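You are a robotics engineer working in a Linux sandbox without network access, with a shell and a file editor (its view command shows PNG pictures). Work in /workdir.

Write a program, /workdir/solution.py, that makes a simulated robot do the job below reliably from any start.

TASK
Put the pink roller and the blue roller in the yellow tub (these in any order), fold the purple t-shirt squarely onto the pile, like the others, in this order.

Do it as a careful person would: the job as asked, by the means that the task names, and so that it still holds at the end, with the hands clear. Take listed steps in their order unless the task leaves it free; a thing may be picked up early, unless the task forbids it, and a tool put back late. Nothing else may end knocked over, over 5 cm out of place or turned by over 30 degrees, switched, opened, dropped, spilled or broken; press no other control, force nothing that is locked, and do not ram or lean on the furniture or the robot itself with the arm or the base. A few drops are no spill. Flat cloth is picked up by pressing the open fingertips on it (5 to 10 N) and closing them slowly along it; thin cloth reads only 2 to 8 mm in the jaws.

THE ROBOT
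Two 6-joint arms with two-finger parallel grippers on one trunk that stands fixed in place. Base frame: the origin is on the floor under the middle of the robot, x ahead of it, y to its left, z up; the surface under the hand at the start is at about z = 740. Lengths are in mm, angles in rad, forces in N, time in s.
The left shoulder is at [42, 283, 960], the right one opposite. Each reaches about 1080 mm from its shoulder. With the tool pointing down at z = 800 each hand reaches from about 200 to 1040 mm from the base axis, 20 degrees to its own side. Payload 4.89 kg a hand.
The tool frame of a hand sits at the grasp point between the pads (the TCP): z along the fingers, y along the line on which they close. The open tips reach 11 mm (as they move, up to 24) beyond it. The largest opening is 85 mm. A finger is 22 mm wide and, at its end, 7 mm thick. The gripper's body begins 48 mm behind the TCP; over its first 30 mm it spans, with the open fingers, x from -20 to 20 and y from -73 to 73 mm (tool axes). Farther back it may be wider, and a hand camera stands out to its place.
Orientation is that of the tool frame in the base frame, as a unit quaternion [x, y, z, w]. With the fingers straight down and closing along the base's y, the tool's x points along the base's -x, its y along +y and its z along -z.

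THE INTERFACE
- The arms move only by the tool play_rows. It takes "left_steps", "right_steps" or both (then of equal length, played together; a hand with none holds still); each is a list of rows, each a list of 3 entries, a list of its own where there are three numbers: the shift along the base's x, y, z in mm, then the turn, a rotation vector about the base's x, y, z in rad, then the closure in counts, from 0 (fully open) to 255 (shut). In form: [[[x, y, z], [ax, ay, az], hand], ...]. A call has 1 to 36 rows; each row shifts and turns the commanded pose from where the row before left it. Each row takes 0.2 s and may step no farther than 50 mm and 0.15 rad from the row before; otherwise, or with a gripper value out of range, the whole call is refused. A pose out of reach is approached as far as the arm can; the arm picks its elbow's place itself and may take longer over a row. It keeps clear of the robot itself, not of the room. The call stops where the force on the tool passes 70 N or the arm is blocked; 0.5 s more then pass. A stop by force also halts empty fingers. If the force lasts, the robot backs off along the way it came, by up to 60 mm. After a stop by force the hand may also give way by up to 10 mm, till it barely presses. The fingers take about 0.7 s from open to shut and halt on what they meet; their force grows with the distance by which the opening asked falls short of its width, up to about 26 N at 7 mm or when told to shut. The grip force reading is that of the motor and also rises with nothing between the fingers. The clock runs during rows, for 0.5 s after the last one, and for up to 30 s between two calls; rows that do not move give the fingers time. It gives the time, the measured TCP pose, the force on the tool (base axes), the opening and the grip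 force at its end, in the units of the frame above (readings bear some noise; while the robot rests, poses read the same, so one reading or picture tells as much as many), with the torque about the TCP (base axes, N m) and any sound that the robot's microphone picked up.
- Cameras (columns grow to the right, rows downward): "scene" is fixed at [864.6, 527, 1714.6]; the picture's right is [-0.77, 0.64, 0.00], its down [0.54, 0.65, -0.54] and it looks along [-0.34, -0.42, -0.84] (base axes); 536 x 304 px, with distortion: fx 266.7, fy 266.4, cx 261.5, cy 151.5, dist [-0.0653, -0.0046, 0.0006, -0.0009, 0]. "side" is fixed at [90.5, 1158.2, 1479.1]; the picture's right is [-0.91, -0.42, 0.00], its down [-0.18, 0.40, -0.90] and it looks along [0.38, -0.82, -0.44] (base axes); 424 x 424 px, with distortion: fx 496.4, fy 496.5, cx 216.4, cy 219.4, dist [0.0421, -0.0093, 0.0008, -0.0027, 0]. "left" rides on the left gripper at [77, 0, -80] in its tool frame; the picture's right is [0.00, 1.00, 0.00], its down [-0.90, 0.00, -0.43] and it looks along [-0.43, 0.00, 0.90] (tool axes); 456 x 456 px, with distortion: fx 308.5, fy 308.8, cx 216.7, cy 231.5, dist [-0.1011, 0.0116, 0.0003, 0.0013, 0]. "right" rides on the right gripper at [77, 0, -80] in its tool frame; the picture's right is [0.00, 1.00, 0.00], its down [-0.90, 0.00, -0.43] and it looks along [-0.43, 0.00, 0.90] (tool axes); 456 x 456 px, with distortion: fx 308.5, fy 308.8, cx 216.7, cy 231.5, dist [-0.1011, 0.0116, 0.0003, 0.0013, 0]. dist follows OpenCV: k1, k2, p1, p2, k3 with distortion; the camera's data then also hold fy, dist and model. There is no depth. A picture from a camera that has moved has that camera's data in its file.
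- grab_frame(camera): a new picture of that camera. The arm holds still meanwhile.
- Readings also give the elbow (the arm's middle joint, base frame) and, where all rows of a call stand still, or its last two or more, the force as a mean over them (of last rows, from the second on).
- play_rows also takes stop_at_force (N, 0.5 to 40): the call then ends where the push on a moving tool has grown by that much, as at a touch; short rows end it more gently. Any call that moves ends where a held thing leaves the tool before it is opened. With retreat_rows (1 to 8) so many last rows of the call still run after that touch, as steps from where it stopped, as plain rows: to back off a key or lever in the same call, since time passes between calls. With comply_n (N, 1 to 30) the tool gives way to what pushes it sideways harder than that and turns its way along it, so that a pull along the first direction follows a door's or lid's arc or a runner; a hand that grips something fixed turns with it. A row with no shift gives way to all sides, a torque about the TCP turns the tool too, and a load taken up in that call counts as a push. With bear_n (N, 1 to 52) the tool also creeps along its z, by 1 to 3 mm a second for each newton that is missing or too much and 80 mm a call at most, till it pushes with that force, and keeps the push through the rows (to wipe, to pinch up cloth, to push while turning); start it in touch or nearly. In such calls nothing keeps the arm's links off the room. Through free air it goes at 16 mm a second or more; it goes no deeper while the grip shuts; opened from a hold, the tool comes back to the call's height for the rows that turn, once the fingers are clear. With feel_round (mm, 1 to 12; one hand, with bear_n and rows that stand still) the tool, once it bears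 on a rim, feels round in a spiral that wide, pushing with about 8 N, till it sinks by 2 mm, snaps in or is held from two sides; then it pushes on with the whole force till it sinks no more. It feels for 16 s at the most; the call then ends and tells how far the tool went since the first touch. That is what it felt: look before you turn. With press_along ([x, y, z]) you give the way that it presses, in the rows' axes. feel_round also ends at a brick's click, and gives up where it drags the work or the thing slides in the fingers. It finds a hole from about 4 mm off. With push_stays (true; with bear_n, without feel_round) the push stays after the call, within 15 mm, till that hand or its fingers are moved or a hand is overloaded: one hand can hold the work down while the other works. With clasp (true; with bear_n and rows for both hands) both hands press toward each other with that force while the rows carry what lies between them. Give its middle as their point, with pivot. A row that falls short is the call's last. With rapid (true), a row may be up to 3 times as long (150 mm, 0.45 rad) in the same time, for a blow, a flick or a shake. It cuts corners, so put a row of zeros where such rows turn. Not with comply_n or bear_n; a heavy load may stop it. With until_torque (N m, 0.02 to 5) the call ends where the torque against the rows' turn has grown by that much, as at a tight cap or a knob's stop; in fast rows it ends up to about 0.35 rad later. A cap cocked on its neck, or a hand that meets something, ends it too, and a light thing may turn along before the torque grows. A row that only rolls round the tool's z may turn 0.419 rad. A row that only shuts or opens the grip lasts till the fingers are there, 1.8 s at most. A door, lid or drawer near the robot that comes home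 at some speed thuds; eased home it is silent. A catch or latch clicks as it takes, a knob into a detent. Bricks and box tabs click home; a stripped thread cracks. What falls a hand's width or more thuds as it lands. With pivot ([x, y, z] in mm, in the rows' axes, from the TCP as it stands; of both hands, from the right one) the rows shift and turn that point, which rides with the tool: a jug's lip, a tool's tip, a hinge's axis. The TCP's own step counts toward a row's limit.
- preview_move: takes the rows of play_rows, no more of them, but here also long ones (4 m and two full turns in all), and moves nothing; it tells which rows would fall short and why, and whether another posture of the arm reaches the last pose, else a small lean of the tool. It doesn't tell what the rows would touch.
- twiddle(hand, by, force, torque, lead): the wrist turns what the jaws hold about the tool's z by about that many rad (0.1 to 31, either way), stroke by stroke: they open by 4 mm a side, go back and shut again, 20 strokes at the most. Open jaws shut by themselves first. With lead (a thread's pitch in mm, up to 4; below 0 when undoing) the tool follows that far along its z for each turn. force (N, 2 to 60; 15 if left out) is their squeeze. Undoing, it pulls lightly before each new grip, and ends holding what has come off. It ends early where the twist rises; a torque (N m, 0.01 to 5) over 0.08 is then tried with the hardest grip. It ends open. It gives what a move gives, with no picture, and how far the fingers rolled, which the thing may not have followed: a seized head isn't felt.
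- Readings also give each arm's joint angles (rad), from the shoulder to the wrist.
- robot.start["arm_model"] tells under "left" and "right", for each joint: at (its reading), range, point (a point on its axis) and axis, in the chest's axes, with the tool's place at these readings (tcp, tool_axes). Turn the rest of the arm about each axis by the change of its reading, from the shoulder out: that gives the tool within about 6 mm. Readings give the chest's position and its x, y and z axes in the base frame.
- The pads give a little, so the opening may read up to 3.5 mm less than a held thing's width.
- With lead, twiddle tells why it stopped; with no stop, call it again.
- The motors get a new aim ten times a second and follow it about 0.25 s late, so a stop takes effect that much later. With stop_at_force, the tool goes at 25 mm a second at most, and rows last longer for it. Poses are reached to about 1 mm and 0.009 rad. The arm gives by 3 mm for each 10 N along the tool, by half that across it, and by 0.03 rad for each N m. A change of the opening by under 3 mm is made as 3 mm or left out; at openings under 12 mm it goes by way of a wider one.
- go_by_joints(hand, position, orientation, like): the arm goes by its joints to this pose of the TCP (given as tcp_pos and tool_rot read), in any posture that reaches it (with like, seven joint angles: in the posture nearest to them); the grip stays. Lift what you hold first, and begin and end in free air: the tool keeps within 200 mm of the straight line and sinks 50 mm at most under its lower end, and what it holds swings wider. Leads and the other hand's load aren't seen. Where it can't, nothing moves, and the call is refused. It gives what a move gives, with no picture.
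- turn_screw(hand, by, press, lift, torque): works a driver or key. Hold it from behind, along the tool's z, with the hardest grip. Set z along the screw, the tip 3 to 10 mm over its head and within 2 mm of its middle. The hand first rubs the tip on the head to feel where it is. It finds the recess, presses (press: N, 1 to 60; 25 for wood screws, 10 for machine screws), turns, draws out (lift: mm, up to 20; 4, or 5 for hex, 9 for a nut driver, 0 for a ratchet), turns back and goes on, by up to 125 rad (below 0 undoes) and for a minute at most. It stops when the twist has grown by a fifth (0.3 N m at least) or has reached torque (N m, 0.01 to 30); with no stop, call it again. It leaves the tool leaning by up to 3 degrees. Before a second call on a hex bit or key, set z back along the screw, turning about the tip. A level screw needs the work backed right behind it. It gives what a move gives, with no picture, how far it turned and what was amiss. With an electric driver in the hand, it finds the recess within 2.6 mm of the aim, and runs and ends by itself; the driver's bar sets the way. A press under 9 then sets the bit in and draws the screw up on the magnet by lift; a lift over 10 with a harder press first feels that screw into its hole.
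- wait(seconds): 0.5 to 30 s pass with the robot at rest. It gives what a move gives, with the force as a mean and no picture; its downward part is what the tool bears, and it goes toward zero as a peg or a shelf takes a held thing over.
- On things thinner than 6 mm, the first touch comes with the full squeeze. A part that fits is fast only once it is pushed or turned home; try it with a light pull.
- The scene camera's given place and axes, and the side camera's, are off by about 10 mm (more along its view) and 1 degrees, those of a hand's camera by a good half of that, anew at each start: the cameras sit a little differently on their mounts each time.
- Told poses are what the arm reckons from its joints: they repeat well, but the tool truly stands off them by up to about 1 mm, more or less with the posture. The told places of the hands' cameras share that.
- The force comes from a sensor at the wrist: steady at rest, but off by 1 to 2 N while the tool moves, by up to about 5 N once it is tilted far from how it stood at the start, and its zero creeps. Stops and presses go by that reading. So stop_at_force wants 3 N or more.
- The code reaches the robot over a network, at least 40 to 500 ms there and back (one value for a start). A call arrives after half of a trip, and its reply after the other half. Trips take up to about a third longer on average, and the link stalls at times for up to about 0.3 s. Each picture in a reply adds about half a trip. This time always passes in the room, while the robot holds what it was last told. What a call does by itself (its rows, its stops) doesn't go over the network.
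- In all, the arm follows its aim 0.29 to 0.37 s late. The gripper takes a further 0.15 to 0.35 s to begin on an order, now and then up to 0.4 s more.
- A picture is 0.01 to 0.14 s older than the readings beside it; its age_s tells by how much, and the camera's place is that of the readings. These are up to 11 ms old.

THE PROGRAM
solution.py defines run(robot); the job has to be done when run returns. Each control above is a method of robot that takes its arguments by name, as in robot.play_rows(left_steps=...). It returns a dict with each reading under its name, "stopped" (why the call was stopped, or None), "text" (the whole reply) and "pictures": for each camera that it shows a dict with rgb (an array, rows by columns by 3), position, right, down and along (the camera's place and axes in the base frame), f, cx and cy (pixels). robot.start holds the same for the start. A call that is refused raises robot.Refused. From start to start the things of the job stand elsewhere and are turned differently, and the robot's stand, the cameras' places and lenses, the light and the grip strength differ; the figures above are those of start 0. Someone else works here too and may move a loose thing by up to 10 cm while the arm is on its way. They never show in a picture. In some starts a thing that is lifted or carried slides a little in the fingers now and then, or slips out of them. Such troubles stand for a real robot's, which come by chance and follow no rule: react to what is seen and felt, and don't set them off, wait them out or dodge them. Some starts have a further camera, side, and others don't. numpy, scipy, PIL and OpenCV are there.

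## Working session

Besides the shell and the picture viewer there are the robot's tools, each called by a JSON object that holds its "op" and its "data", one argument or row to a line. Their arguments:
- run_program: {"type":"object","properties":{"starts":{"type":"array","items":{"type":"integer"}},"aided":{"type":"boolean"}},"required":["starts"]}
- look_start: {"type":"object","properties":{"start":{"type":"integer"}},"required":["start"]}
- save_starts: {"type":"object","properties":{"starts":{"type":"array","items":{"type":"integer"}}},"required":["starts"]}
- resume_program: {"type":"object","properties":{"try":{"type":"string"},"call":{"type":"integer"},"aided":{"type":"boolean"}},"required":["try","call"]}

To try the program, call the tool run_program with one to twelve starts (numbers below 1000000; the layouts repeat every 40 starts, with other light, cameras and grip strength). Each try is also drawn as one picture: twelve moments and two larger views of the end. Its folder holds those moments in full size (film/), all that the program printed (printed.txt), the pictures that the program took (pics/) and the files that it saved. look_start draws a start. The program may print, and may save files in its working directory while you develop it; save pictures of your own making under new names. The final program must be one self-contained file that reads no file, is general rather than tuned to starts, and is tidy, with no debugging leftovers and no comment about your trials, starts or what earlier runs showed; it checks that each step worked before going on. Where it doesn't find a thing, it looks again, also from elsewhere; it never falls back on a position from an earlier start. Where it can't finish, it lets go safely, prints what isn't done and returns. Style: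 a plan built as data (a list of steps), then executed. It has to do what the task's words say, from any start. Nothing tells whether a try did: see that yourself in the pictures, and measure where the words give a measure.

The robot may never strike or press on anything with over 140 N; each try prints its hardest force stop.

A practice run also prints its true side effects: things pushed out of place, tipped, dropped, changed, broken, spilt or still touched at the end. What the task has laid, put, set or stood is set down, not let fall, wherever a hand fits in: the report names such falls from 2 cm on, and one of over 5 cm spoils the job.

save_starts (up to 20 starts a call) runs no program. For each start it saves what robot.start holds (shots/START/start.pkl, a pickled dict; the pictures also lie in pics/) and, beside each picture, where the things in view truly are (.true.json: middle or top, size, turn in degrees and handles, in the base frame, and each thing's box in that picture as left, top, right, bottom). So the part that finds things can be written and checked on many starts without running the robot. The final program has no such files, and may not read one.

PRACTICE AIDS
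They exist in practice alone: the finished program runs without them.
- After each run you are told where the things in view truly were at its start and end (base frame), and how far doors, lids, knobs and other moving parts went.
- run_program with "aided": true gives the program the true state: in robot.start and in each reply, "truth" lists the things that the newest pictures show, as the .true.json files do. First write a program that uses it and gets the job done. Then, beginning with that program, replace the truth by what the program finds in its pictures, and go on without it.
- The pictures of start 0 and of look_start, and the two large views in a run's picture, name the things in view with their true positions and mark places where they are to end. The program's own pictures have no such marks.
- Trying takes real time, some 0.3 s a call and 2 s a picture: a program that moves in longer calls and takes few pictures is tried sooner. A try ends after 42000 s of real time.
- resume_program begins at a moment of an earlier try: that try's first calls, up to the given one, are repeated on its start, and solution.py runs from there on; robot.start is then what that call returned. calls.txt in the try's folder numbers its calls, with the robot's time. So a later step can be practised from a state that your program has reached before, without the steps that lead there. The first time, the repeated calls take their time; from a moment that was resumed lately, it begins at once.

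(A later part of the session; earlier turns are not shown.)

{"op": "run_program", "data": {
  "starts": [241,243,244,246,247,248,249,250,251,252,254,255],
  "aided": false
}}

```text
start 241: the program ran to its end; ended at 799 s after 441 calls; force stops 0; side effects: none; picture: runs/030_start241/film.png
truly, at the start (base frame, mm): pink roller middle [640.0, -169.0, 756.0], turned 160.0 degrees; roller tub top [548.0, -436.0, 744.0], turned -114.0 degrees; blue roller middle [638.0, -284.0, 756.0], turned -143.0 degrees; purple pyjama t-shirt middle [804.0, 383.0, 770.0], its own corners (two of the hem, then the upper outer ends) [[903.0, 331.0, 746.0], [749.0, 291.0, 746.0], [788.0, 324.0, 759.0], [876.0, 422.0, 745.0]], the middle of its top edge [726.0, 394.0, 745.0], 22% lying open; yellow tub middle [548.0, -436.0, 765.0], turned -114.0 degrees; white laundry basket middle [806.0, 364.0, 770.0], turned 6.0 degrees
truly, at the end (base frame, mm): pink roller middle [556.0, -413.0, 761.0], turned -112.0 degrees; roller tub top [548.0, -436.0, 744.0], turned -114.0 degrees; blue roller middle [538.0, -461.0, 761.0], turned -112.0 degrees; purple pyjama t-shirt middle [829.0, -521.0, 794.0], its own corners (two of the hem, then the upper outer ends) [[925.0, -461.0, 800.0], [951.0, -565.0, 788.0], [867.0, -496.0, 802.0], [877.0, -535.0, 788.0]], the middle of its top edge [948.0, -533.0, 792.0], 28% lying open; yellow tub middle [548.0, -436.0, 765.0], turned -114.0 degrees; white globe bulb middle [688.0, 614.0, 777.0], turned 90.0 degrees; white globe bulb middle [768.0, 614.0, 777.0], turned 90.0 degrees; white globe bulb middle [688.0, 680.0, 777.0], turned 90.0 degrees; white laundry basket middle [806.0, 364.0, 770.0], turned 6.0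 degrees; folded pink t-shirt middle [831.0, -526.0, 771.0], turned -90.0 degrees
lay the t-shirt on the pile: the shirt is not folded squarely

start 243: the program ran to its end; ended at 398 s after 237 calls; force stops 0; side effects: none; picture: runs/030_start243/film.png
truly, at the start (base frame, mm): pink roller middle [458.0, -119.0, 756.0], turned -16.0 degrees; roller tub top [417.0, -435.0, 744.0], turned -129.0 degrees; blue roller middle [539.0, -253.0, 756.0], turned 13.0 degrees; purple pyjama t-shirt middle [688.0, 423.0, 770.0], its own corners (two of the hem, then the upper outer ends) [[790.0, 379.0, 746.0], [641.0, 326.0, 746.0], [676.0, 362.0, 759.0], [757.0, 467.0, 745.0]], the middle of its top edge [609.0, 428.0, 745.0], 22% lying open; white laundry basket middle [691.0, 404.0, 770.0], turned 10.0 degrees; yellow tub middle [417.0, -435.0, 765.0], turned -129.0 degrees; folded pink t-shirt middle [678.0, -481.0, 771.0], turned -89.0 degrees
truly, at the end (base frame, mm): pink roller middle [434.0, -410.0, 761.0], turned 52.0 degrees; roller tub top [417.0, -435.0, 744.0], turned -129.0 degrees; blue roller middle [396.0, -454.0, 761.0], turned -128.0 degrees; purple pyjama t-shirt middle [677.0, -473.0, 795.0], its own corners (two of the hem, then the upper outer ends) [[785.0, -467.0, 803.0], [794.0, -514.0, 806.0], [708.0, -428.0, 798.0], [700.0, -452.0, 799.0]], the middle of its top edge [776.0, -477.0, 806.0], 26% lying open; yellow tub middle [417.0, -435.0, 765.0], turned -129.0 degrees; folded pink t-shirt middle [688.0, -475.0, 771.0], turned -91.0 degrees; white globe bulb middle [538.0, 664.0, 777.0], turned 90.0 degrees; white laundry basket middle [691.0, 404.0, 770.0], turned 10.0 degrees; folded green t-shirt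 middle [692.0, -480.0, 750.0], turned -91.0 degrees; white globe bulb middle [618.0, 664.0, 777.0], turned 90.0 degrees; white globe bulb middle [538.0, 730.0, 777.0], turned 90.0 degrees; white globe bulb middle [698.0, 664.0, 777.0], turned 90.0 degrees

start 244: the program ran to its end; ended at 422 s after 237 calls; force stops 0; side effects: none; picture: runs/030_start244/film.png
truly, at the start (base frame, mm): pink roller middle [361.0, -221.0, 756.0], turned 16.0 degrees; roller tub top [369.0, -514.0, 744.0], turned -88.0 degrees; blue roller middle [341.0, -334.0, 756.0], turned -32.0 degrees; purple pyjama t-shirt middle [594.0, 336.0, 770.0], its own corners (two of the hem, then the upper outer ends) [[683.0, 269.0, 746.0], [526.0, 254.0, 746.0], [569.0, 280.0, 759.0], [672.0, 363.0, 745.0]], the middle of its top edge [519.0, 360.0, 745.0], 22% lying open; folded pink t-shirt middle [578.0, -581.0, 771.0], turned -89.0 degrees; folded green t-shirt middle [587.0, -576.0, 750.0], turned -91.0 degrees; yellow tub middle [369.0, -514.0, 765.0], turned -88.0 degrees; white laundry basket middle [593.0, 317.0, 770.0], turned -4.0 degrees
truly, at the end (base frame, mm): pink roller middle [373.0, -556.0, 761.0], turned -87.0 degrees; roller tub top [369.0, -513.0, 744.0], turned -88.0 degrees; blue roller middle [365.0, -479.0, 761.0], turned -88.0 degrees; purple pyjama t-shirt middle [579.0, -575.0, 796.0], its own corners (two of the hem, then the upper outer ends) [[698.0, -543.0, 787.0], [695.0, -655.0, 788.0], [613.0, -578.0, 796.0], [593.0, -563.0, 790.0]], the middle of its top edge [686.0, -592.0, 796.0], 27% lying open; yellow tub middle [369.0, -513.0, 765.0], turned -88.0 degrees; white globe bulb middle [438.0, 564.0, 777.0], turned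 90.0 degrees; folded pink t-shirt middle [580.0, -581.0, 771.0], turned -90.0 degrees; white globe bulb middle [518.0, 564.0, 777.0], turned 90.0 degrees; white laundry basket middle [593.0, 317.0, 770.0], turned -4.0 degrees; folded green t-shirt middle [587.0, -585.0, 750.0], turned -91.0 degrees; white globe bulb middle [598.0, 564.0, 777.0], turned 90.0 degrees; white globe bulb middle [438.0, 630.0, 777.0], turned 90.0 degrees; white globe bulb middle [518.0, 630.0, 777.0], turned 90.0 degrees; grey bulb tray middle [518.0, 597.0, 751.0], turned -90.0 degrees; white globe bulb middle [598.0, 630.0, 777.0], turned 90.0 degrees

start 246: the program ran to its end; ended at 405 s after 237 calls; force stops 0; side effects: none; picture: runs/030_start246/film.png
truly, at the start (base frame, mm): pink roller middle [653.0, -173.0, 756.0], turned 155.0 degrees; roller tub top [535.0, -402.0, 744.0], turned -107.0 degrees; blue roller middle [585.0, -229.0, 756.0], turned -9.0 degrees; purple pyjama t-shirt middle [759.0, 429.0, 770.0], its own corners (two of the hem, then the upper outer ends) [[856.0, 373.0, 746.0], [702.0, 338.0, 746.0], [742.0, 370.0, 759.0], [833.0, 465.0, 745.0]], the middle of its top edge [682.0, 443.0, 745.0], 21% lying open; white laundry basket middle [761.0, 410.0, 770.0], turned 4.0 degrees; yellow tub middle [535.0, -402.0, 765.0], turned -107.0 degrees; folded pink t-shirt middle [778.0, -481.0, 771.0], turned -89.0 degrees; white globe bulb middle [638.0, 664.0, 777.0], turned 90.0 degrees; folded green t-shirt middle [786.0, -476.0, 750.0], turned -91.0 degrees
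truly, at the end (base frame, mm): pink roller middle [540.0, -374.0, 761.0], turned -105.0 degrees; roller tub top [535.0, -402.0, 744.0], turned -107.0 degrees; blue roller middle [523.0, -429.0, 761.0], turned -107.0 degrees; purple pyjama t-shirt middle [783.0, -478.0, 794.0], its own corners (two of the hem, then the upper outer ends) [[899.0, -476.0, 796.0], [900.0, -527.0, 790.0], [804.0, -471.0, 798.0], [770.0, -409.0, 795.0]], the middle of its top edge [892.0, -480.0, 801.0], 26% lying open; yellow tub middle [535.0, -402.0, 765.0], turned -107.0 degrees; white globe bulb middle [638.0, 664.0, 777.0], turned 90.0 degrees; white laundry basket middle [761.0, 410.0, 770.0], turned 4.0 degrees; folded pink t-shirt middle [783.0, -479.0, 771.0], turned -91.0 degrees; folded green t-shirt middle [784.0, -484.0, 750.0], turned -91.0 degrees; white globe bulb middle [718.0, 664.0, 777.0], turned 90.0 degrees; white globe bulb middle [638.0, 730.0, 777.0], turned 90.0 degrees

start 247: the program ran to its end; ended at 456 s after 272 calls; force stops 0; side effects: none; picture: runs/030_start247/film.png
truly, at the start (base frame, mm): pink roller middle [754.0, -177.0, 756.0], turned 164.0 degrees; roller tub top [667.0, -381.0, 744.0], turned -89.0 degrees; blue roller middle [645.0, -191.0, 756.0], turned 5.0 degrees; purple pyjama t-shirt middle [905.0, 433.0, 770.0], its own corners (two of the hem, then the upper outer ends) [[999.0, 373.0, 746.0], [843.0, 345.0, 746.0], [885.0, 375.0, 759.0], [980.0, 466.0, 745.0]], the middle of its top edge [828.0, 450.0, 745.0], 22% lying open; yellow tub middle [667.0, -381.0, 765.0], turned -89.0 degrees
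truly, at the end (base frame, mm): pink roller middle [665.0, -417.0, 761.0], turned -89.0 degrees; roller tub top [667.0, -381.0, 744.0], turned -89.0 degrees; blue roller middle [665.0, -342.0, 761.0], turned 91.0 degrees; purple pyjama t-shirt middle [882.0, -482.0, 796.0], its own corners (two of the hem, then the upper outer ends) [[1002.0, -486.0, 797.0], [996.0, -535.0, 796.0], [924.0, -483.0, 786.0], [897.0, -445.0, 796.0]], the middle of its top edge [960.0, -485.0, 801.0], 27% lying open; yellow tub middle [667.0, -381.0, 765.0], turned -89.0 degrees; white globe bulb middle [738.0, 664.0, 777.0], turned 90.0 degrees; folded pink t-shirt middle [877.0, -480.0, 771.0], turned -91.0 degrees

start 248: the program ran to its end; ended at 463 s after 263 calls; force stops 0; side effects: none; picture: runs/030_start248/film.png
truly, at the start (base frame, mm): pink roller middle [541.0, -248.0, 756.0], turned -160.0 degrees; roller tub top [433.0, -483.0, 744.0], turned -94.0 degrees; blue roller middle [469.0, -238.0, 756.0], turned 157.0 degrees; purple pyjama t-shirt middle [690.0, 317.0, 770.0], its own corners (two of the hem, then the upper outer ends) [[772.0, 241.0, 746.0], [613.0, 242.0, 746.0], [659.0, 264.0, 759.0], [770.0, 336.0, 745.0]], the middle of its top edge [618.0, 348.0, 745.0], 22% lying open; white laundry basket middle [687.0, 299.0, 770.0], turned -9.0 degrees; yellow tub middle [433.0, -483.0, 765.0], turned -94.0 degrees; white globe bulb middle [698.0, 564.0, 777.0], turned 90.0 degrees; white globe bulb middle [618.0, 564.0, 777.0], turned 90.0 degrees; white globe bulb middle [538.0, 564.0, 777.0], turned 90.0 degrees; folded pink t-shirt middle [678.0, -581.0, 771.0], turned -89.0 degrees; folded green t-shirt middle [686.0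, -576.0, 750.0], turned -91.0 degrees; grey bulb tray middle [618.0, 597.0, 751.0], turned -90.0 degrees
truly, at the end (base frame, mm): pink roller middle [431.0, -454.0, 761.0], turned 87.0 degrees; roller tub top [433.0, -483.0, 744.0], turned -94.0 degrees; blue roller middle [424.0, -511.0, 761.0], turned -93.0 degrees; purple pyjama t-shirt middle [674.0, -583.0, 795.0], its own corners (two of the hem, then the upper outer ends) [[795.0, -575.0, 795.0], [785.0, -617.0, 790.0], [689.0, -545.0, 804.0], [672.0, -569.0, 792.0]], the middle of its top edge [787.0, -586.0, 798.0], 26% lying open; yellow tub middle [433.0, -483.0, 765.0], turned -94.0 degrees; white globe bulb middle [538.0, 564.0, 777.0], turned 90.0 degrees; folded pink t-shirt middle [684.0, -578.0, 771.0], turned -91.0 degrees; white laundry basket middle [687.0, 299.0, 770.0], turned -9.0 degrees; white globe bulb middle [618.0, 564.0, 777.0], turned 90.0 degrees; folded green t-shirt middle [690.0, -584.0, 750.0], turned -91.0 degrees; white globe bulb middle [538.0, 630.0, 777.0], turned 90.0 degrees

start 249: the program ran to its end; ended at 406 s after 222 calls; force stops 0; side effects: none; picture: runs/030_start249/film.png
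truly, at the start (base frame, mm): pink roller middle [604.0, -128.0, 756.0], turned 29.0 degrees; roller tub top [523.0, -425.0, 744.0], turned -82.0 degrees; blue roller middle [594.0, -214.0, 756.0], turned -171.0 degrees; purple pyjama t-shirt middle [806.0, 440.0, 770.0], its own corners (two of the hem, then the upper outer ends) [[902.0, 382.0, 746.0], [747.0, 350.0, 746.0], [787.0, 381.0, 759.0], [881.0, 475.0, 745.0]], the middle of its top edge [730.0, 455.0, 745.0], 22% lying open; white laundry basket middle [807.0, 421.0, 770.0], turned 2.0 degrees; white globe bulb middle [718.0, 664.0, 777.0], turned 90.0 degrees; white globe bulb middle [638.0, 664.0, 777.0], turned 90.0 degrees; yellow tub middle [523.0, -425.0, 765.0], turned -82.0 degrees; white globe bulb middle [798.0, 664.0, 777.0], turned 90.0 degrees; grey bulb tray middle [718.0, 697.0, 751.0], turned -90.0 degrees; folded pink t-shirt middle [778.0, -481.0, 771.0], turned -89.0 degrees
truly, at the end (base frame, mm): pink roller middle [523.0, -438.0, 760.0], turned 98.0 degrees; roller tub top [523.0, -425.0, 744.0], turned -82.0 degrees; blue roller middle [513.0, -407.0, 760.0], turned -82.0 degrees; purple pyjama t-shirt middle [775.0, -475.0, 795.0], its own corners (two of the hem, then the upper outer ends) [[899.0, -452.0, 787.0], [890.0, -519.0, 791.0], [773.0, -424.0, 805.0], [760.0, -404.0, 794.0]], the middle of its top edge [883.0, -481.0, 797.0], 26% lying open; yellow tub middle [523.0, -425.0, 765.0], turned -82.0 degrees; white globe bulb middle [638.0, 664.0, 777.0], turned 90.0 degrees; folded pink t-shirt middle [779.0, -478.0, 771.0], turned -91.0 degrees; folded green t-shirt middle [783.0, -483.0, 750.0], turned -91.0 degrees; white globe bulb middle [718.0, 664.0,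 777.0], turned 90.0 degrees; white laundry basket middle [807.0, 421.0, 770.0], turned 2.0 degrees; white globe bulb middle [638.0, 730.0, 777.0], turned 90.0 degrees

start 250: the program ran to its end; ended at 1505 s after 1129 calls; force stops 0; side effects: pyjama top on the floor; picture: runs/030_start250/film.png
truly, at the start (base frame, mm): pink roller middle [716.0, -169.0, 756.0], turned 166.0 degrees; roller tub top [679.0, -394.0, 744.0], turned -116.0 degrees; blue roller middle [728.0, -250.0, 756.0], turned 0.0 degrees; purple pyjama t-shirt middle [905.0, 415.0, 770.0], its own corners (two of the hem, then the upper outer ends) [[998.0, 353.0, 746.0], [842.0, 329.0, 746.0], [884.0, 358.0, 759.0], [981.0, 447.0, 745.0]], the middle of its top edge [829.0, 434.0, 745.0], 22% lying open; white laundry basket middle [905.0, 396.0, 770.0], turned 0.0 degrees; yellow tub middle [679.0, -394.0, 765.0], turned -116.0 degrees
truly, at the end (base frame, mm): pink roller middle [689.0, -369.0, 761.0], turned 64.0 degrees; roller tub top [679.0, -394.0, 744.0], turned -116.0 degrees; blue roller middle [664.0, -421.0, 761.0], turned -116.0 degrees; purple pyjama t-shirt middle [524.0, 20.0, 19.0], its own corners (two of the hem, then the upper outer ends) [[560.0, 5.0, 9.0], [553.0, -201.0, 4.0], [447.0, -100.0, 1.0], [477.0, 232.0, 12.0]], the middle of its top edge [491.0, 148.0, 22.0], 27% lying open; yellow tub middle [679.0, -394.0, 765.0], turned -116.0 degrees; white laundry basket middle [905.0, 396.0, 770.0], turned 0.0 degrees
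he t-shirt out: the shirt is not to be seen
take the t-shirt out: the shirt is not to be seen
take the t-shirt out: the shirt is not to be seen
take the t-shirt out: the shirt is not to be seen
take the t-shirt out: the shirt is not to be seen
take the t-shirt out: the shirt is not to be seen
take the t-shirt out: the shirt is not to be seen
take the t-shirt out: the shirt is not to be seen
take the t-shirt out: the shirt is not to be seen
take the t-shirt out: the shirt is not to be seen
take the t-shirt out: the shirt is not to be seen
take the t-shirt out: the shirt is not to be seen
take the t-shirt out: the shirt is not to be seen
take the t-shirt out: the shirt is not to be seen
take the t-shirt out: the shirt is not to be seen
take the t-shirt out: the shirt is not to be seen
take the t-shirt out: the shirt is not to be seen
take the t-shirt out: the shirt is not to be seen
take the t-shirt out: the shirt is not to be seen
take the t-shirt out: the shirt is not to be seen
take the t-shirt out: the shirt is not to be seen
take the t-shirt out: the shirt is not to be seen
take the t-shirt out: the shirt is not to be seen
take the t-shirt out: the shirt is not to be seen
take the t-shirt out: the shirt is not to be seen
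take the t-shirt out: the shirt is not to be seen
take the t-shirt out: the shirt is not to be seen
take the t-shirt out: the shirt is not to be seen
take the t-shirt out: the shirt is not to be seen
take the t-shirt out: the shirt is not to be seen
take the t-shirt out: the shirt is not to be seen
take the t-shirt out: the shirt is not to be seen
take the t-shirt out: the shirt is not to be seen
take the t-shirt out: the shirt is not to be seen
take the t-shirt out: the shirt is not to be seen
take the t-shirt out: the shirt is not to be seen
take the t-shirt out: the shirt is not to be seen
take the t-shirt out: the shirt is not to be seen
take the t-shirt out: the shirt is not to be seen
take the t-shirt out: the shirt is not to be seen
take the t-shirt out: the shirt is not to be seen
take the t-shirt out: the shirt is not to be seen
take the t-shirt out: the shirt is not to be seen
take the t-shirt out: the shirt is not to be seen
take the t-shirt out: the shirt is not to be seen
Not done: take the t-shirt out; spread the t-shirt out; fold its right side in; fold its left side in; fold it in half; slide the pile within reach of both hands; lay the t-shirt on the pile; slide the pile back; check the rollers and take the hands clear

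start 251: the program ran to its end; ended at 427 s after 252 calls; force stops 0; side effects: none; picture: runs/030_start251/film.png
truly, at the start (base frame, mm): pink roller middle [481.0, -179.0, 756.0], turned -28.0 degrees; blue roller middle [418.0, -204.0, 756.0], turned -179.0 degrees; purple pyjama t-shirt middle [691.0, 386.0, 770.0], its own corners (two of the hem, then the upper outer ends) [[791.0, 337.0, 746.0], [640.0, 291.0, 746.0], [677.0, 326.0, 759.0], [762.0, 427.0, 745.0]], the middle of its top edge [613.0, 394.0, 745.0], 22% lying open; white laundry basket middle [693.0, 367.0, 770.0], turned 8.0 degrees; yellow tub middle [347.0, -419.0, 765.0], turned -88.0 degrees; folded pink t-shirt middle [628.0, -531.0, 771.0], turned -89.0 degrees; folded green t-shirt middle [636.0, -526.0, 750.0], turned -91.0 degrees; white globe bulb middle [488.0, 614.0, 777.0], turned 90.0 degrees
truly, at the end (base frame, mm): pink roller middle [345.0, -447.0, 761.0], turned -88.0 degrees; roller tub top [347.0, -419.0, 744.0], turned -88.0 degrees; blue roller middle [340.0, -391.0, 761.0], turned 92.0 degrees; purple pyjama t-shirt middle [626.0, -524.0, 795.0], its own corners (two of the hem, then the upper outer ends) [[759.0, -470.0, 782.0], [752.0, -608.0, 791.0], [645.0, -483.0, 806.0], [632.0, -535.0, 792.0]], the middle of its top edge [723.0, -517.0, 796.0], 27% lying open; yellow tub middle [347.0, -419.0, 765.0], turned -88.0 degrees; white globe bulb middle [488.0, 614.0, 777.0], turned 90.0 degrees; folded pink t-shirt middle [630.0, -527.0, 771.0], turned -91.0 degrees; folded green t-shirt middle [635.0, -532.0, 750.0], turned -91.0 degrees; white laundry basket middle [693.0, 367.0, 770.0], turned 8.0 degrees; grey bulb tray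 middle [568.0, 647.0, 751.0], turned -90.0 degrees

start 252: the program ran to its end; ended at 386 s after 220 calls; force stops 0; side effects: none; picture: runs/030_start252/film.png
truly, at the start (base frame, mm): pink roller middle [590.0, -207.0, 756.0], turned -7.0 degrees; roller tub top [462.0, -394.0, 744.0], turned -106.0 degrees; blue roller middle [503.0, -179.0, 756.0], turned 170.0 degrees; purple pyjama t-shirt middle [760.0, 370.0, 770.0], its own corners (two of the hem, then the upper outer ends) [[826.0, 280.0, 746.0], [670.0, 310.0, 746.0], [720.0, 323.0, 759.0], [842.0, 373.0, 745.0]], the middle of its top edge [695.0, 414.0, 745.0], 22% lying open; white laundry basket middle [753.0, 352.0, 770.0], turned -20.0 degrees; white globe bulb middle [668.0, 614.0, 777.0], turned 90.0 degrees; white globe bulb middle [588.0, 614.0, 777.0], turned 90.0 degrees; white globe bulb middle [748.0, 614.0, 777.0], turned 90.0 degrees; yellow tub middle [462.0, -394.0, 765.0], turned -106.0 degrees; grey bulb tray middle [668.0, 647.0, 751.0], turned -90.0 degrees
truly, at the end (base frame, mm): pink roller middle [465.0, -365.0, 761.0], turned 74.0 degrees; roller tub top [462.0, -394.0, 744.0], turned -106.0 degrees; blue roller middle [449.0, -429.0, 761.0], turned -106.0 degrees; purple pyjama t-shirt middle [728.0, -522.0, 795.0], its own corners (two of the hem, then the upper outer ends) [[854.0, -484.0, 785.0], [828.0, -576.0, 788.0], [734.0, -513.0, 799.0], [702.0, -451.0, 795.0]], the middle of its top edge [838.0, -517.0, 791.0], 27% lying open; yellow tub middle [462.0, -394.0, 765.0], turned -106.0 degrees; white globe bulb middle [588.0, 614.0, 777.0], turned 90.0 degrees; folded pink t-shirt middle [730.0, -527.0, 771.0], turned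 -90.0 degrees; folded green t-shirt middle [736.0, -531.0, 750.0], turned -90.0 degrees; white laundry basket middle [753.0, 352.0, 770.0], turned -20.0 degrees

start 254: the program ran to its end; ended at 392 s after 222 calls; force stops 0; side effects: none; picture: runs/030_start254/film.png
truly, at the start (base frame, mm): pink roller middle [547.0, -221.0, 756.0], turned 3.0 degrees; roller tub top [435.0, -451.0, 744.0], turned -123.0 degrees; blue roller middle [450.0, -296.0, 756.0], turned -6.0 degrees; purple pyjama t-shirt middle [737.0, 348.0, 770.0], its own corners (two of the hem, then the upper outer ends) [[837.0, 298.0, 746.0], [685.0, 254.0, 746.0], [722.0, 288.0, 759.0], [809.0, 388.0, 745.0]], the middle of its top edge [659.0, 357.0, 745.0], 22% lying open; white laundry basket middle [740.0, 329.0, 770.0], turned 7.0 degrees; yellow tub middle [435.0, -451.0, 765.0], turned -123.0 degrees
truly, at the end (base frame, mm): pink roller middle [444.0, -426.0, 761.0], turned -123.0 degrees; roller tub top [435.0, -451.0, 744.0], turned -123.0 degrees; blue roller middle [415.0, -473.0, 761.0], turned -123.0 degrees; purple pyjama t-shirt middle [679.0, -569.0, 795.0], its own corners (two of the hem, then the upper outer ends) [[789.0, -549.0, 789.0], [785.0, -632.0, 790.0], [701.0, -535.0, 805.0], [675.0, -511.0, 790.0]], the middle of its top edge [790.0, -562.0, 789.0], 26% lying open; yellow tub middle [435.0, -451.0, 765.0], turned -123.0 degrees; white globe bulb middle [538.0, 564.0, 777.0], turned 90.0 degrees; white globe bulb middle [618.0, 564.0, 777.0], turned 90.0 degrees; folded pink t-shirt middle [682.0, -576.0, 771.0], turned -91.0 degrees; white globe bulb middle [538.0, 630.0, 777.0], turned 90.0 degrees; folded green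 t-shirt middle [685.0, -581.0, 750.0], turned -91.0 degrees; white globe bulb middle [698.0, 564.0, 777.0], turned 90.0 degrees; white globe bulb middle [618.0, 630.0, 777.0], turned 90.0 degrees; white laundry basket middle [740.0, 329.0, 770.0], turned 7.0 degrees; grey bulb tray middle [618.0, 597.0, 751.0], turned -90.0 degrees

start 255: the program ran to its end; ended at 564 s after 300 calls; force stops 0; side effects: none; picture: runs/030_start255/film.png
truly, at the start (base frame, mm): pink roller middle [610.0, -217.0, 756.0], turned -30.0 degrees; roller tub top [539.0, -451.0, 744.0], turned -103.0 degrees; blue roller middle [550.0, -310.0, 756.0], turned 3.0 degrees; purple pyjama t-shirt middle [751.0, 326.0, 770.0], its own corners (two of the hem, then the upper outer ends) [[854.0, 282.0, 746.0], [705.0, 229.0, 746.0], [740.0, 265.0, 759.0], [820.0, 370.0, 745.0]], the middle of its top edge [673.0, 330.0, 745.0], 22% lying open; yellow tub middle [539.0, -451.0, 765.0], turned -103.0 degrees; white laundry basket middle [755.0, 307.0, 770.0], turned 10.0 degrees
truly, at the end (base frame, mm): pink roller middle [544.0, -431.0, 761.0], turned -102.0 degrees; roller tub top [539.0, -451.0, 744.0], turned -103.0 degrees; blue roller middle [534.0, -475.0, 761.0], turned 77.0 degrees; purple pyjama t-shirt middle [783.0, -575.0, 795.0], its own corners (two of the hem, then the upper outer ends) [[901.0, -550.0, 789.0], [907.0, -618.0, 794.0], [835.0, -559.0, 786.0], [769.0, -479.0, 795.0]], the middle of its top edge [896.0, -576.0, 795.0], 26% lying open; yellow tub middle [539.0, -451.0, 765.0], turned -103.0 degrees; white globe bulb middle [638.0, 564.0, 777.0], turned 90.0 degrees; white laundry basket middle [755.0, 307.0, 770.0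], turned 10.0 degrees; folded pink t-shirt middle [778.0, -578.0, 771.0], turned -91.0 degrees; folded green t-shirt middle [784.0, -583.0, 750.0], turned -91.0 degrees
```

```bash
cd /workdir && cp solution.py final_030.py && uniq -c runs/030_start250/printed.txt | head -20; python3 dev/fin.py end $(ls -d runs/030_* | grep -v 250); cp v/a.png v/b.png; python3 dev/t43.py $(ls -d runs/030_* | grep -v 250); T0=0 T1=420 python3 dev/fin.py look runs/030_start250
```

```text
      1 fold it in half: the move ended early: stopped in row 4 (right hand): the held thing left the tool; the commanded pose is now the measured one
      1 fold it in half: the shirt has been pulled askew
      1 spread the t-shirt out: the cloth is out of reach
      1 spread the t-shirt out: the shirt is not to be seen on the table
     62 take the t-shirt out: the shirt is not to be seen
      1 Not done: take the t-shirt out; spread the t-shirt out; fold its right side in; fold its left side in; fold it in half; slide the pile within reach of both hands; lay the t-shirt on the pile; slide the pile back; check the rollers and take the hands clear
030_start244 size 228x224 fill 0.89 turn -0 deg beyond pile edges [-6. -9. -0.  9.] motif y -6.0
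030_start246 size 237x215 fill 0.91 turn 1 deg beyond pile edges [-5. -2. -2.  2.] motif y 8.0
030_start247 size 235x233 fill 0.87 turn -4 deg beyond pile edges [-12.   9.   7.  12.] motif y -6.0
030_start248 size 244x207 fill 0.93 turn -2 deg beyond pile edges [ 5.  1.  1. -8.] motif y 8.0
030_start252 size 245x232 fill 0.86 turn 1 deg beyond pile edges [-3.  4.  9.  8.] motif y 11.0
030_start254 size 246x220 fill 0.90 turn 4 deg beyond pile edges [-1.  4. -2.  9.] motif y 12.0
030_start241 size 241x231 fill 0.87 turn 1 deg beyond pile edges [-6.  3. -2. 17.] motif y -6.0
030_start243 size 242x216 fill 0.89 turn 0 deg beyond pile edges [ 5. -7. -7.  8.] motif y -5.0
030_start249 size 241x214 fill 0.89 turn -1 deg beyond pile edges [-4.  2. -5.  4.] motif y -8.0
030_start251 size 238x224 fill 0.88 turn 3 deg beyond pile edges [-5.  3.  3.  4.] motif y 10.0
030_start255 size 244x216 fill 0.87 turn 3 deg beyond pile edges [-7. 13.  1.  0.] motif y 10.0
030/241 near   2   1 | far  10   7 | right  10   7 | left  10   4 | sticks [7]
030/243 near   1   1 | far   8   2 | right   7   4 | left  11   6 | sticks [7]
030/244 near   1   1 | far   5   3 | right  12   4 | left   9   3 | sticks [6]
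030/246 near   3   3 | far   3   2 | right  12   8 | left   3   2 | sticks [8]
030/247 near   2   1 | far   5   3 | right   3   2 | left  15   6 | sticks [9]
030/248 near   2   2 | far  11   7 | right   2   2 | left   3   1 | sticks [8]
030/249 near   2   1 | far   7   5 | right   5   3 | left  10   6 | sticks [6]
030/251 near   2   2 | far  14   4 | right  10   6 | left   6   2 | sticks [6]
030/252 near   4   3 | far   7   4 | right  13   8 | left  10   6 | sticks [10]
030/254 near   4   2 | far   8   2 | right  10   6 | left   4   2 | sticks [7]
030/255 near   2   1 | far  13  10 | right  14   6 | left   2   2 | sticks [10]
```

View /workdir/v/a.png

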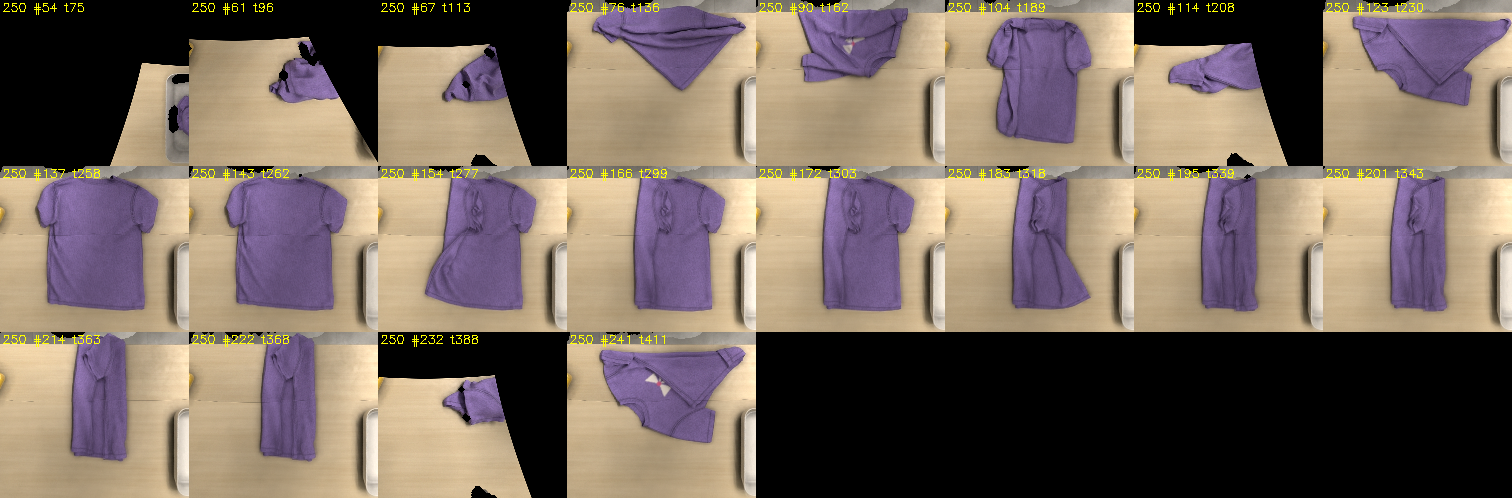

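View /workdir/v/b.png

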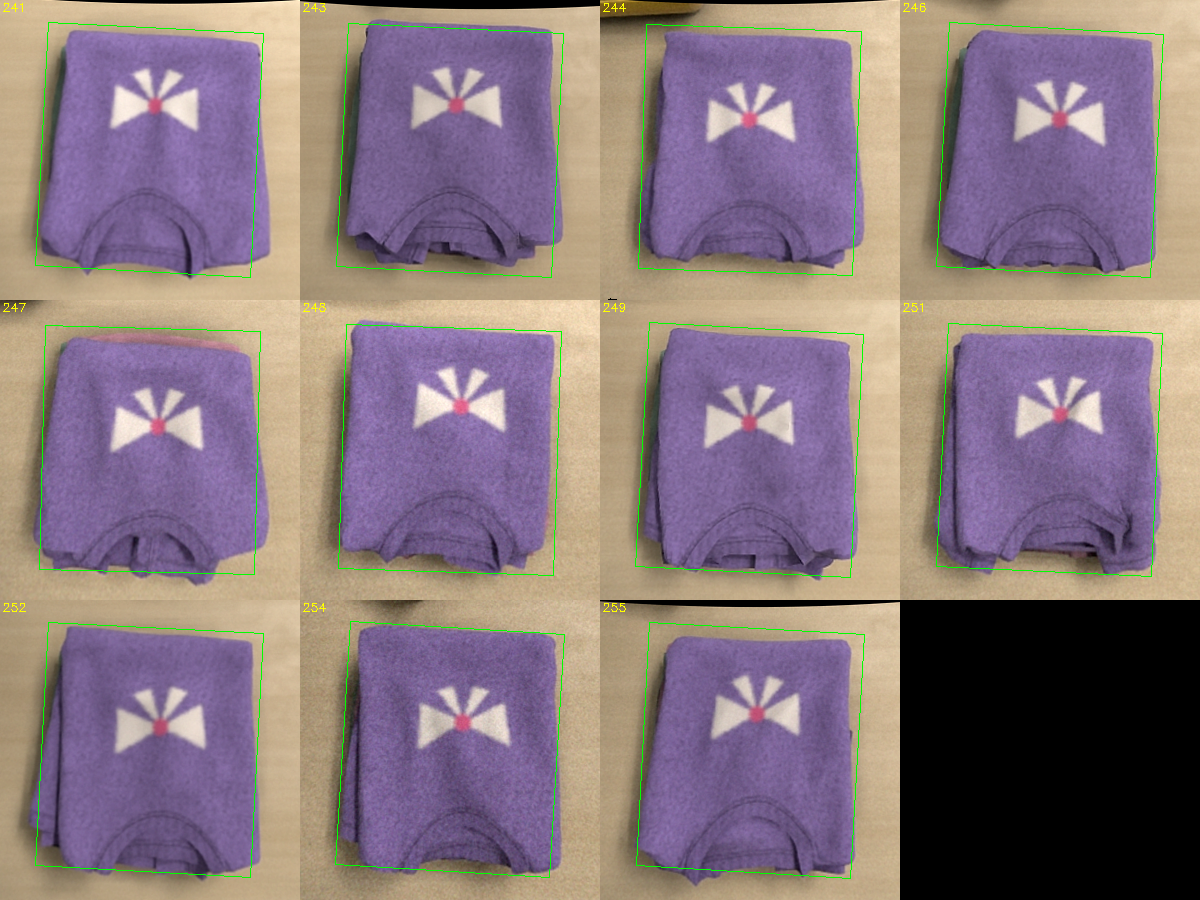

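```bash
cd /workdir && sed -n 200,275p runs/030_start250/calls.txt | awk '{printf "%s %s %s | ", $1,$2,$4}'; ls runs/030_start250/film; T0=380 T1=560 python3 dev/fin.py look runs/030_start250
```

```text
200 342.5 play_rows | 201 342.6 grab_frame | 202 342.7 grab_frame | 203 344.1 play_rows | 204 344.2 grab_frame | 205 344.3 grab_frame | 206 348.0 play_rows | 207 349.6 play_rows | 208 352.5 play_rows | 209 354.0 play_rows | 210 356.1 play_rows | 211 357.9 play_rows | 212 359.2 play_rows | 213 362.6 play_rows | 214 362.7 grab_frame | 215 362.8 grab_frame | 216 364.2 play_rows | 217 364.3 grab_frame | 218 364.4 grab_frame | 219 365.5 play_rows | 220 366.5 play_rows | 221 368.1 play_rows | 222 368.1 grab_frame | 223 368.2 grab_frame | 224 369.7 play_rows | 225 369.7 grab_frame | 226 369.9 grab_frame | 227 373.1 play_rows | 228 374.7 play_rows | 229 377.1 play_rows | 230 385.0 play_rows | 231 387.6 play_rows | 232 387.7 grab_frame | 233 390.1 play_rows | 234 391.7 play_rows | 235 393.9 play_rows | 236 397.1 play_rows | 237 400.7 play_rows | 238 406.1 play_rows | 239 408.2 play_rows | 240 410.7 play_rows | 241 410.7 grab_frame | 242 410.9 grab_frame | 243 412.3 play_rows | 244 412.4 grab_frame | 245 412.5 grab_frame | 246 417.5 play_rows | 247 419.1 play_rows | 248 420.1 play_rows | 249 421.9 play_rows | 250 426.2 play_rows | 251 428.0 play_rows | 252 433.4 play_rows | 253 435.4 play_rows | 254 438.9 play_rows | 255 439.0 grab_frame | 256 439.1 grab_frame | 257 440.6 play_rows | 258 440.7 grab_frame | 259 440.8 grab_frame | 260 443.1 play_rows | 261 444.1 play_rows | 262 446.9 play_rows | 263 447.0 grab_frame | 264 449.5 play_rows | 265 451.1 play_rows | 266 452.0 play_rows | 267 454.0 play_rows | 268 459.9 play_rows | 269 461.7 play_rows | 270 464.6 play_rows | 271 464.6 grab_frame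 | 272 467.3 play_rows | 273 468.9 play_rows | 274 469.8 play_rows | 275 471.7 play_rows | 00_0s.png
01_47s.png
02_84s.png
03_149s.png
04_245s.png
05_343s.png
06_531s.png
07_694s.png
08_859s.png
09_1059s.png
10_1239s.png
11_1505s.png
```

View /workdir/runs/030_start250/film.png

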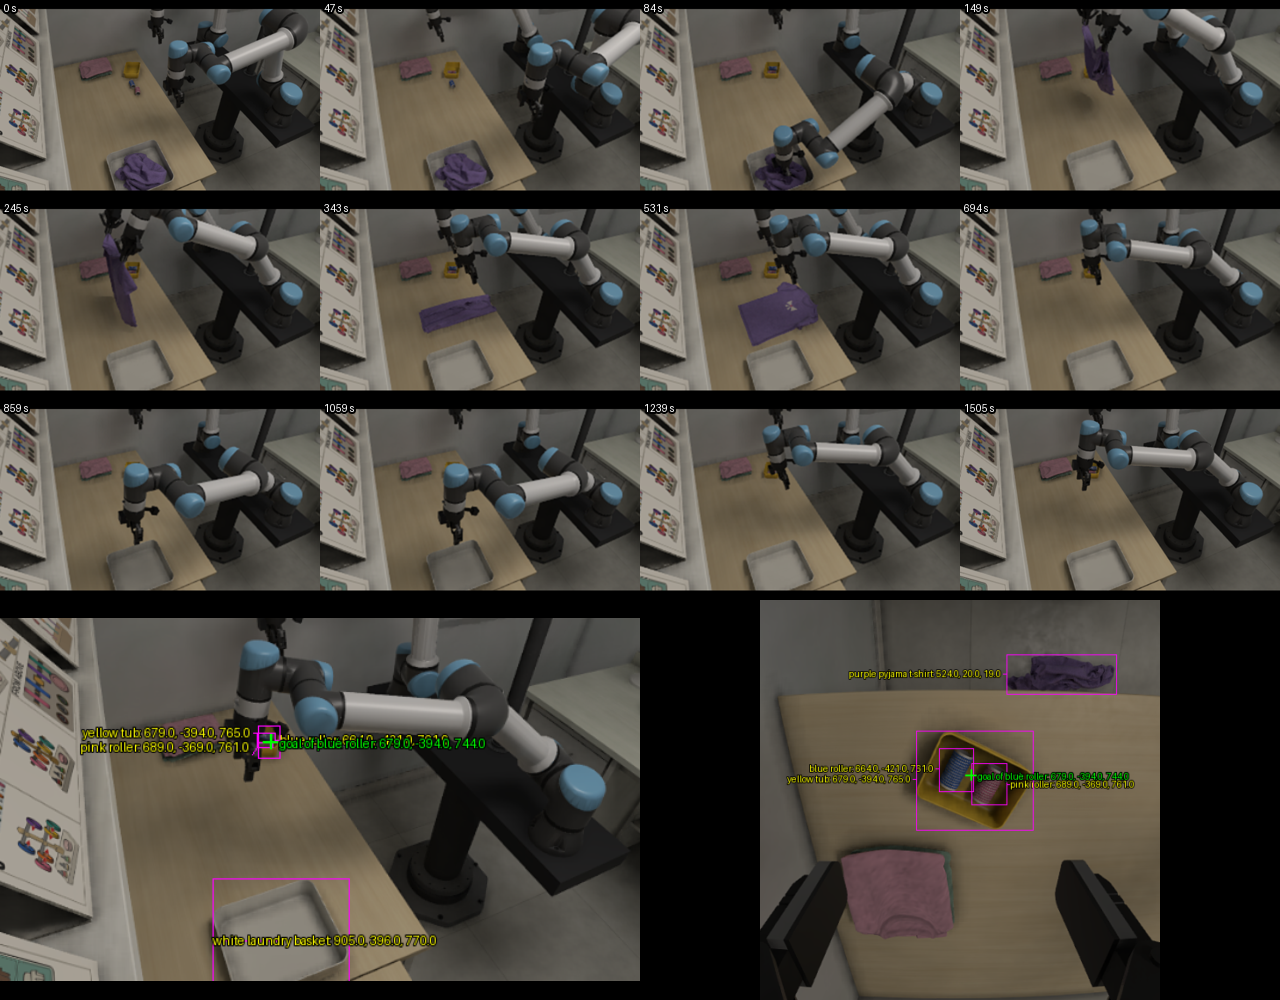

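```bash
cd /workdir && awk '$2>525 && $2<680 {printf "%s %s %s | ", $1,$2,substr($4,1,4)}' runs/030_start250/calls.txt; T0=430 T1=680 python3 dev/fin.py look runs/030_start250
```

```text
298 525.6 play | 299 527.5 play | 300 531.1 play | 301 531.1 grab | 302 531.3 grab | 303 532.7 play | 304 532.8 grab | 305 532.9 grab | 306 536.1 play | 307 537.7 play | 308 538.6 play | 309 540.5 play | 310 543.9 play | 311 545.7 play | 312 551.3 play | 313 553.5 play | 314 556.0 play | 315 556.1 grab | 316 556.2 grab | 317 557.6 play | 318 557.7 grab | 319 557.9 grab | 320 561.7 play | 321 563.3 play | 322 564.2 play | 323 566.1 play | 324 569.2 play | 325 571.4 play | 326 576.7 play | 327 578.7 play | 328 582.0 play | 329 582.1 grab | 330 582.2 grab | 331 583.7 play | 332 583.7 grab | 333 583.9 grab | 334 587.0 play | 335 588.6 play | 336 589.5 play | 337 591.4 play | 338 594.7 play | 339 596.3 play | 340 601.9 play | 341 603.8 play | 342 606.4 play | 343 606.5 grab | 344 606.6 grab | 345 608.0 play | 346 608.1 grab | 347 608.2 grab | 348 611.8 play | 349 613.4 play | 350 614.4 play | 351 616.2 play | 352 624.2 play | 353 626.7 play | 354 626.8 grab | 355 629.1 play | 356 630.7 play | 357 632.7 play | 358 635.9 play | 359 638.0 play | 360 643.4 play | 361 645.4 play | 362 647.7 play | 363 647.8 grab | 364 647.9 grab | 365 649.3 play | 366 649.4 grab | 367 649.5 grab | 368 653.7 play | 369 655.3 play | 370 656.3 play | 371 658.4 play | 372 662.0 play | 373 664.5 play | 374 670.1 play | 375 672.1 play | 376 675.0 play | 377 675.1 grab | 378 675.2 grab | 379 676.7 play | 380 676.7 grab | 381 676.9 grab | 382 678.0 play | 383 678.9 play | 
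```

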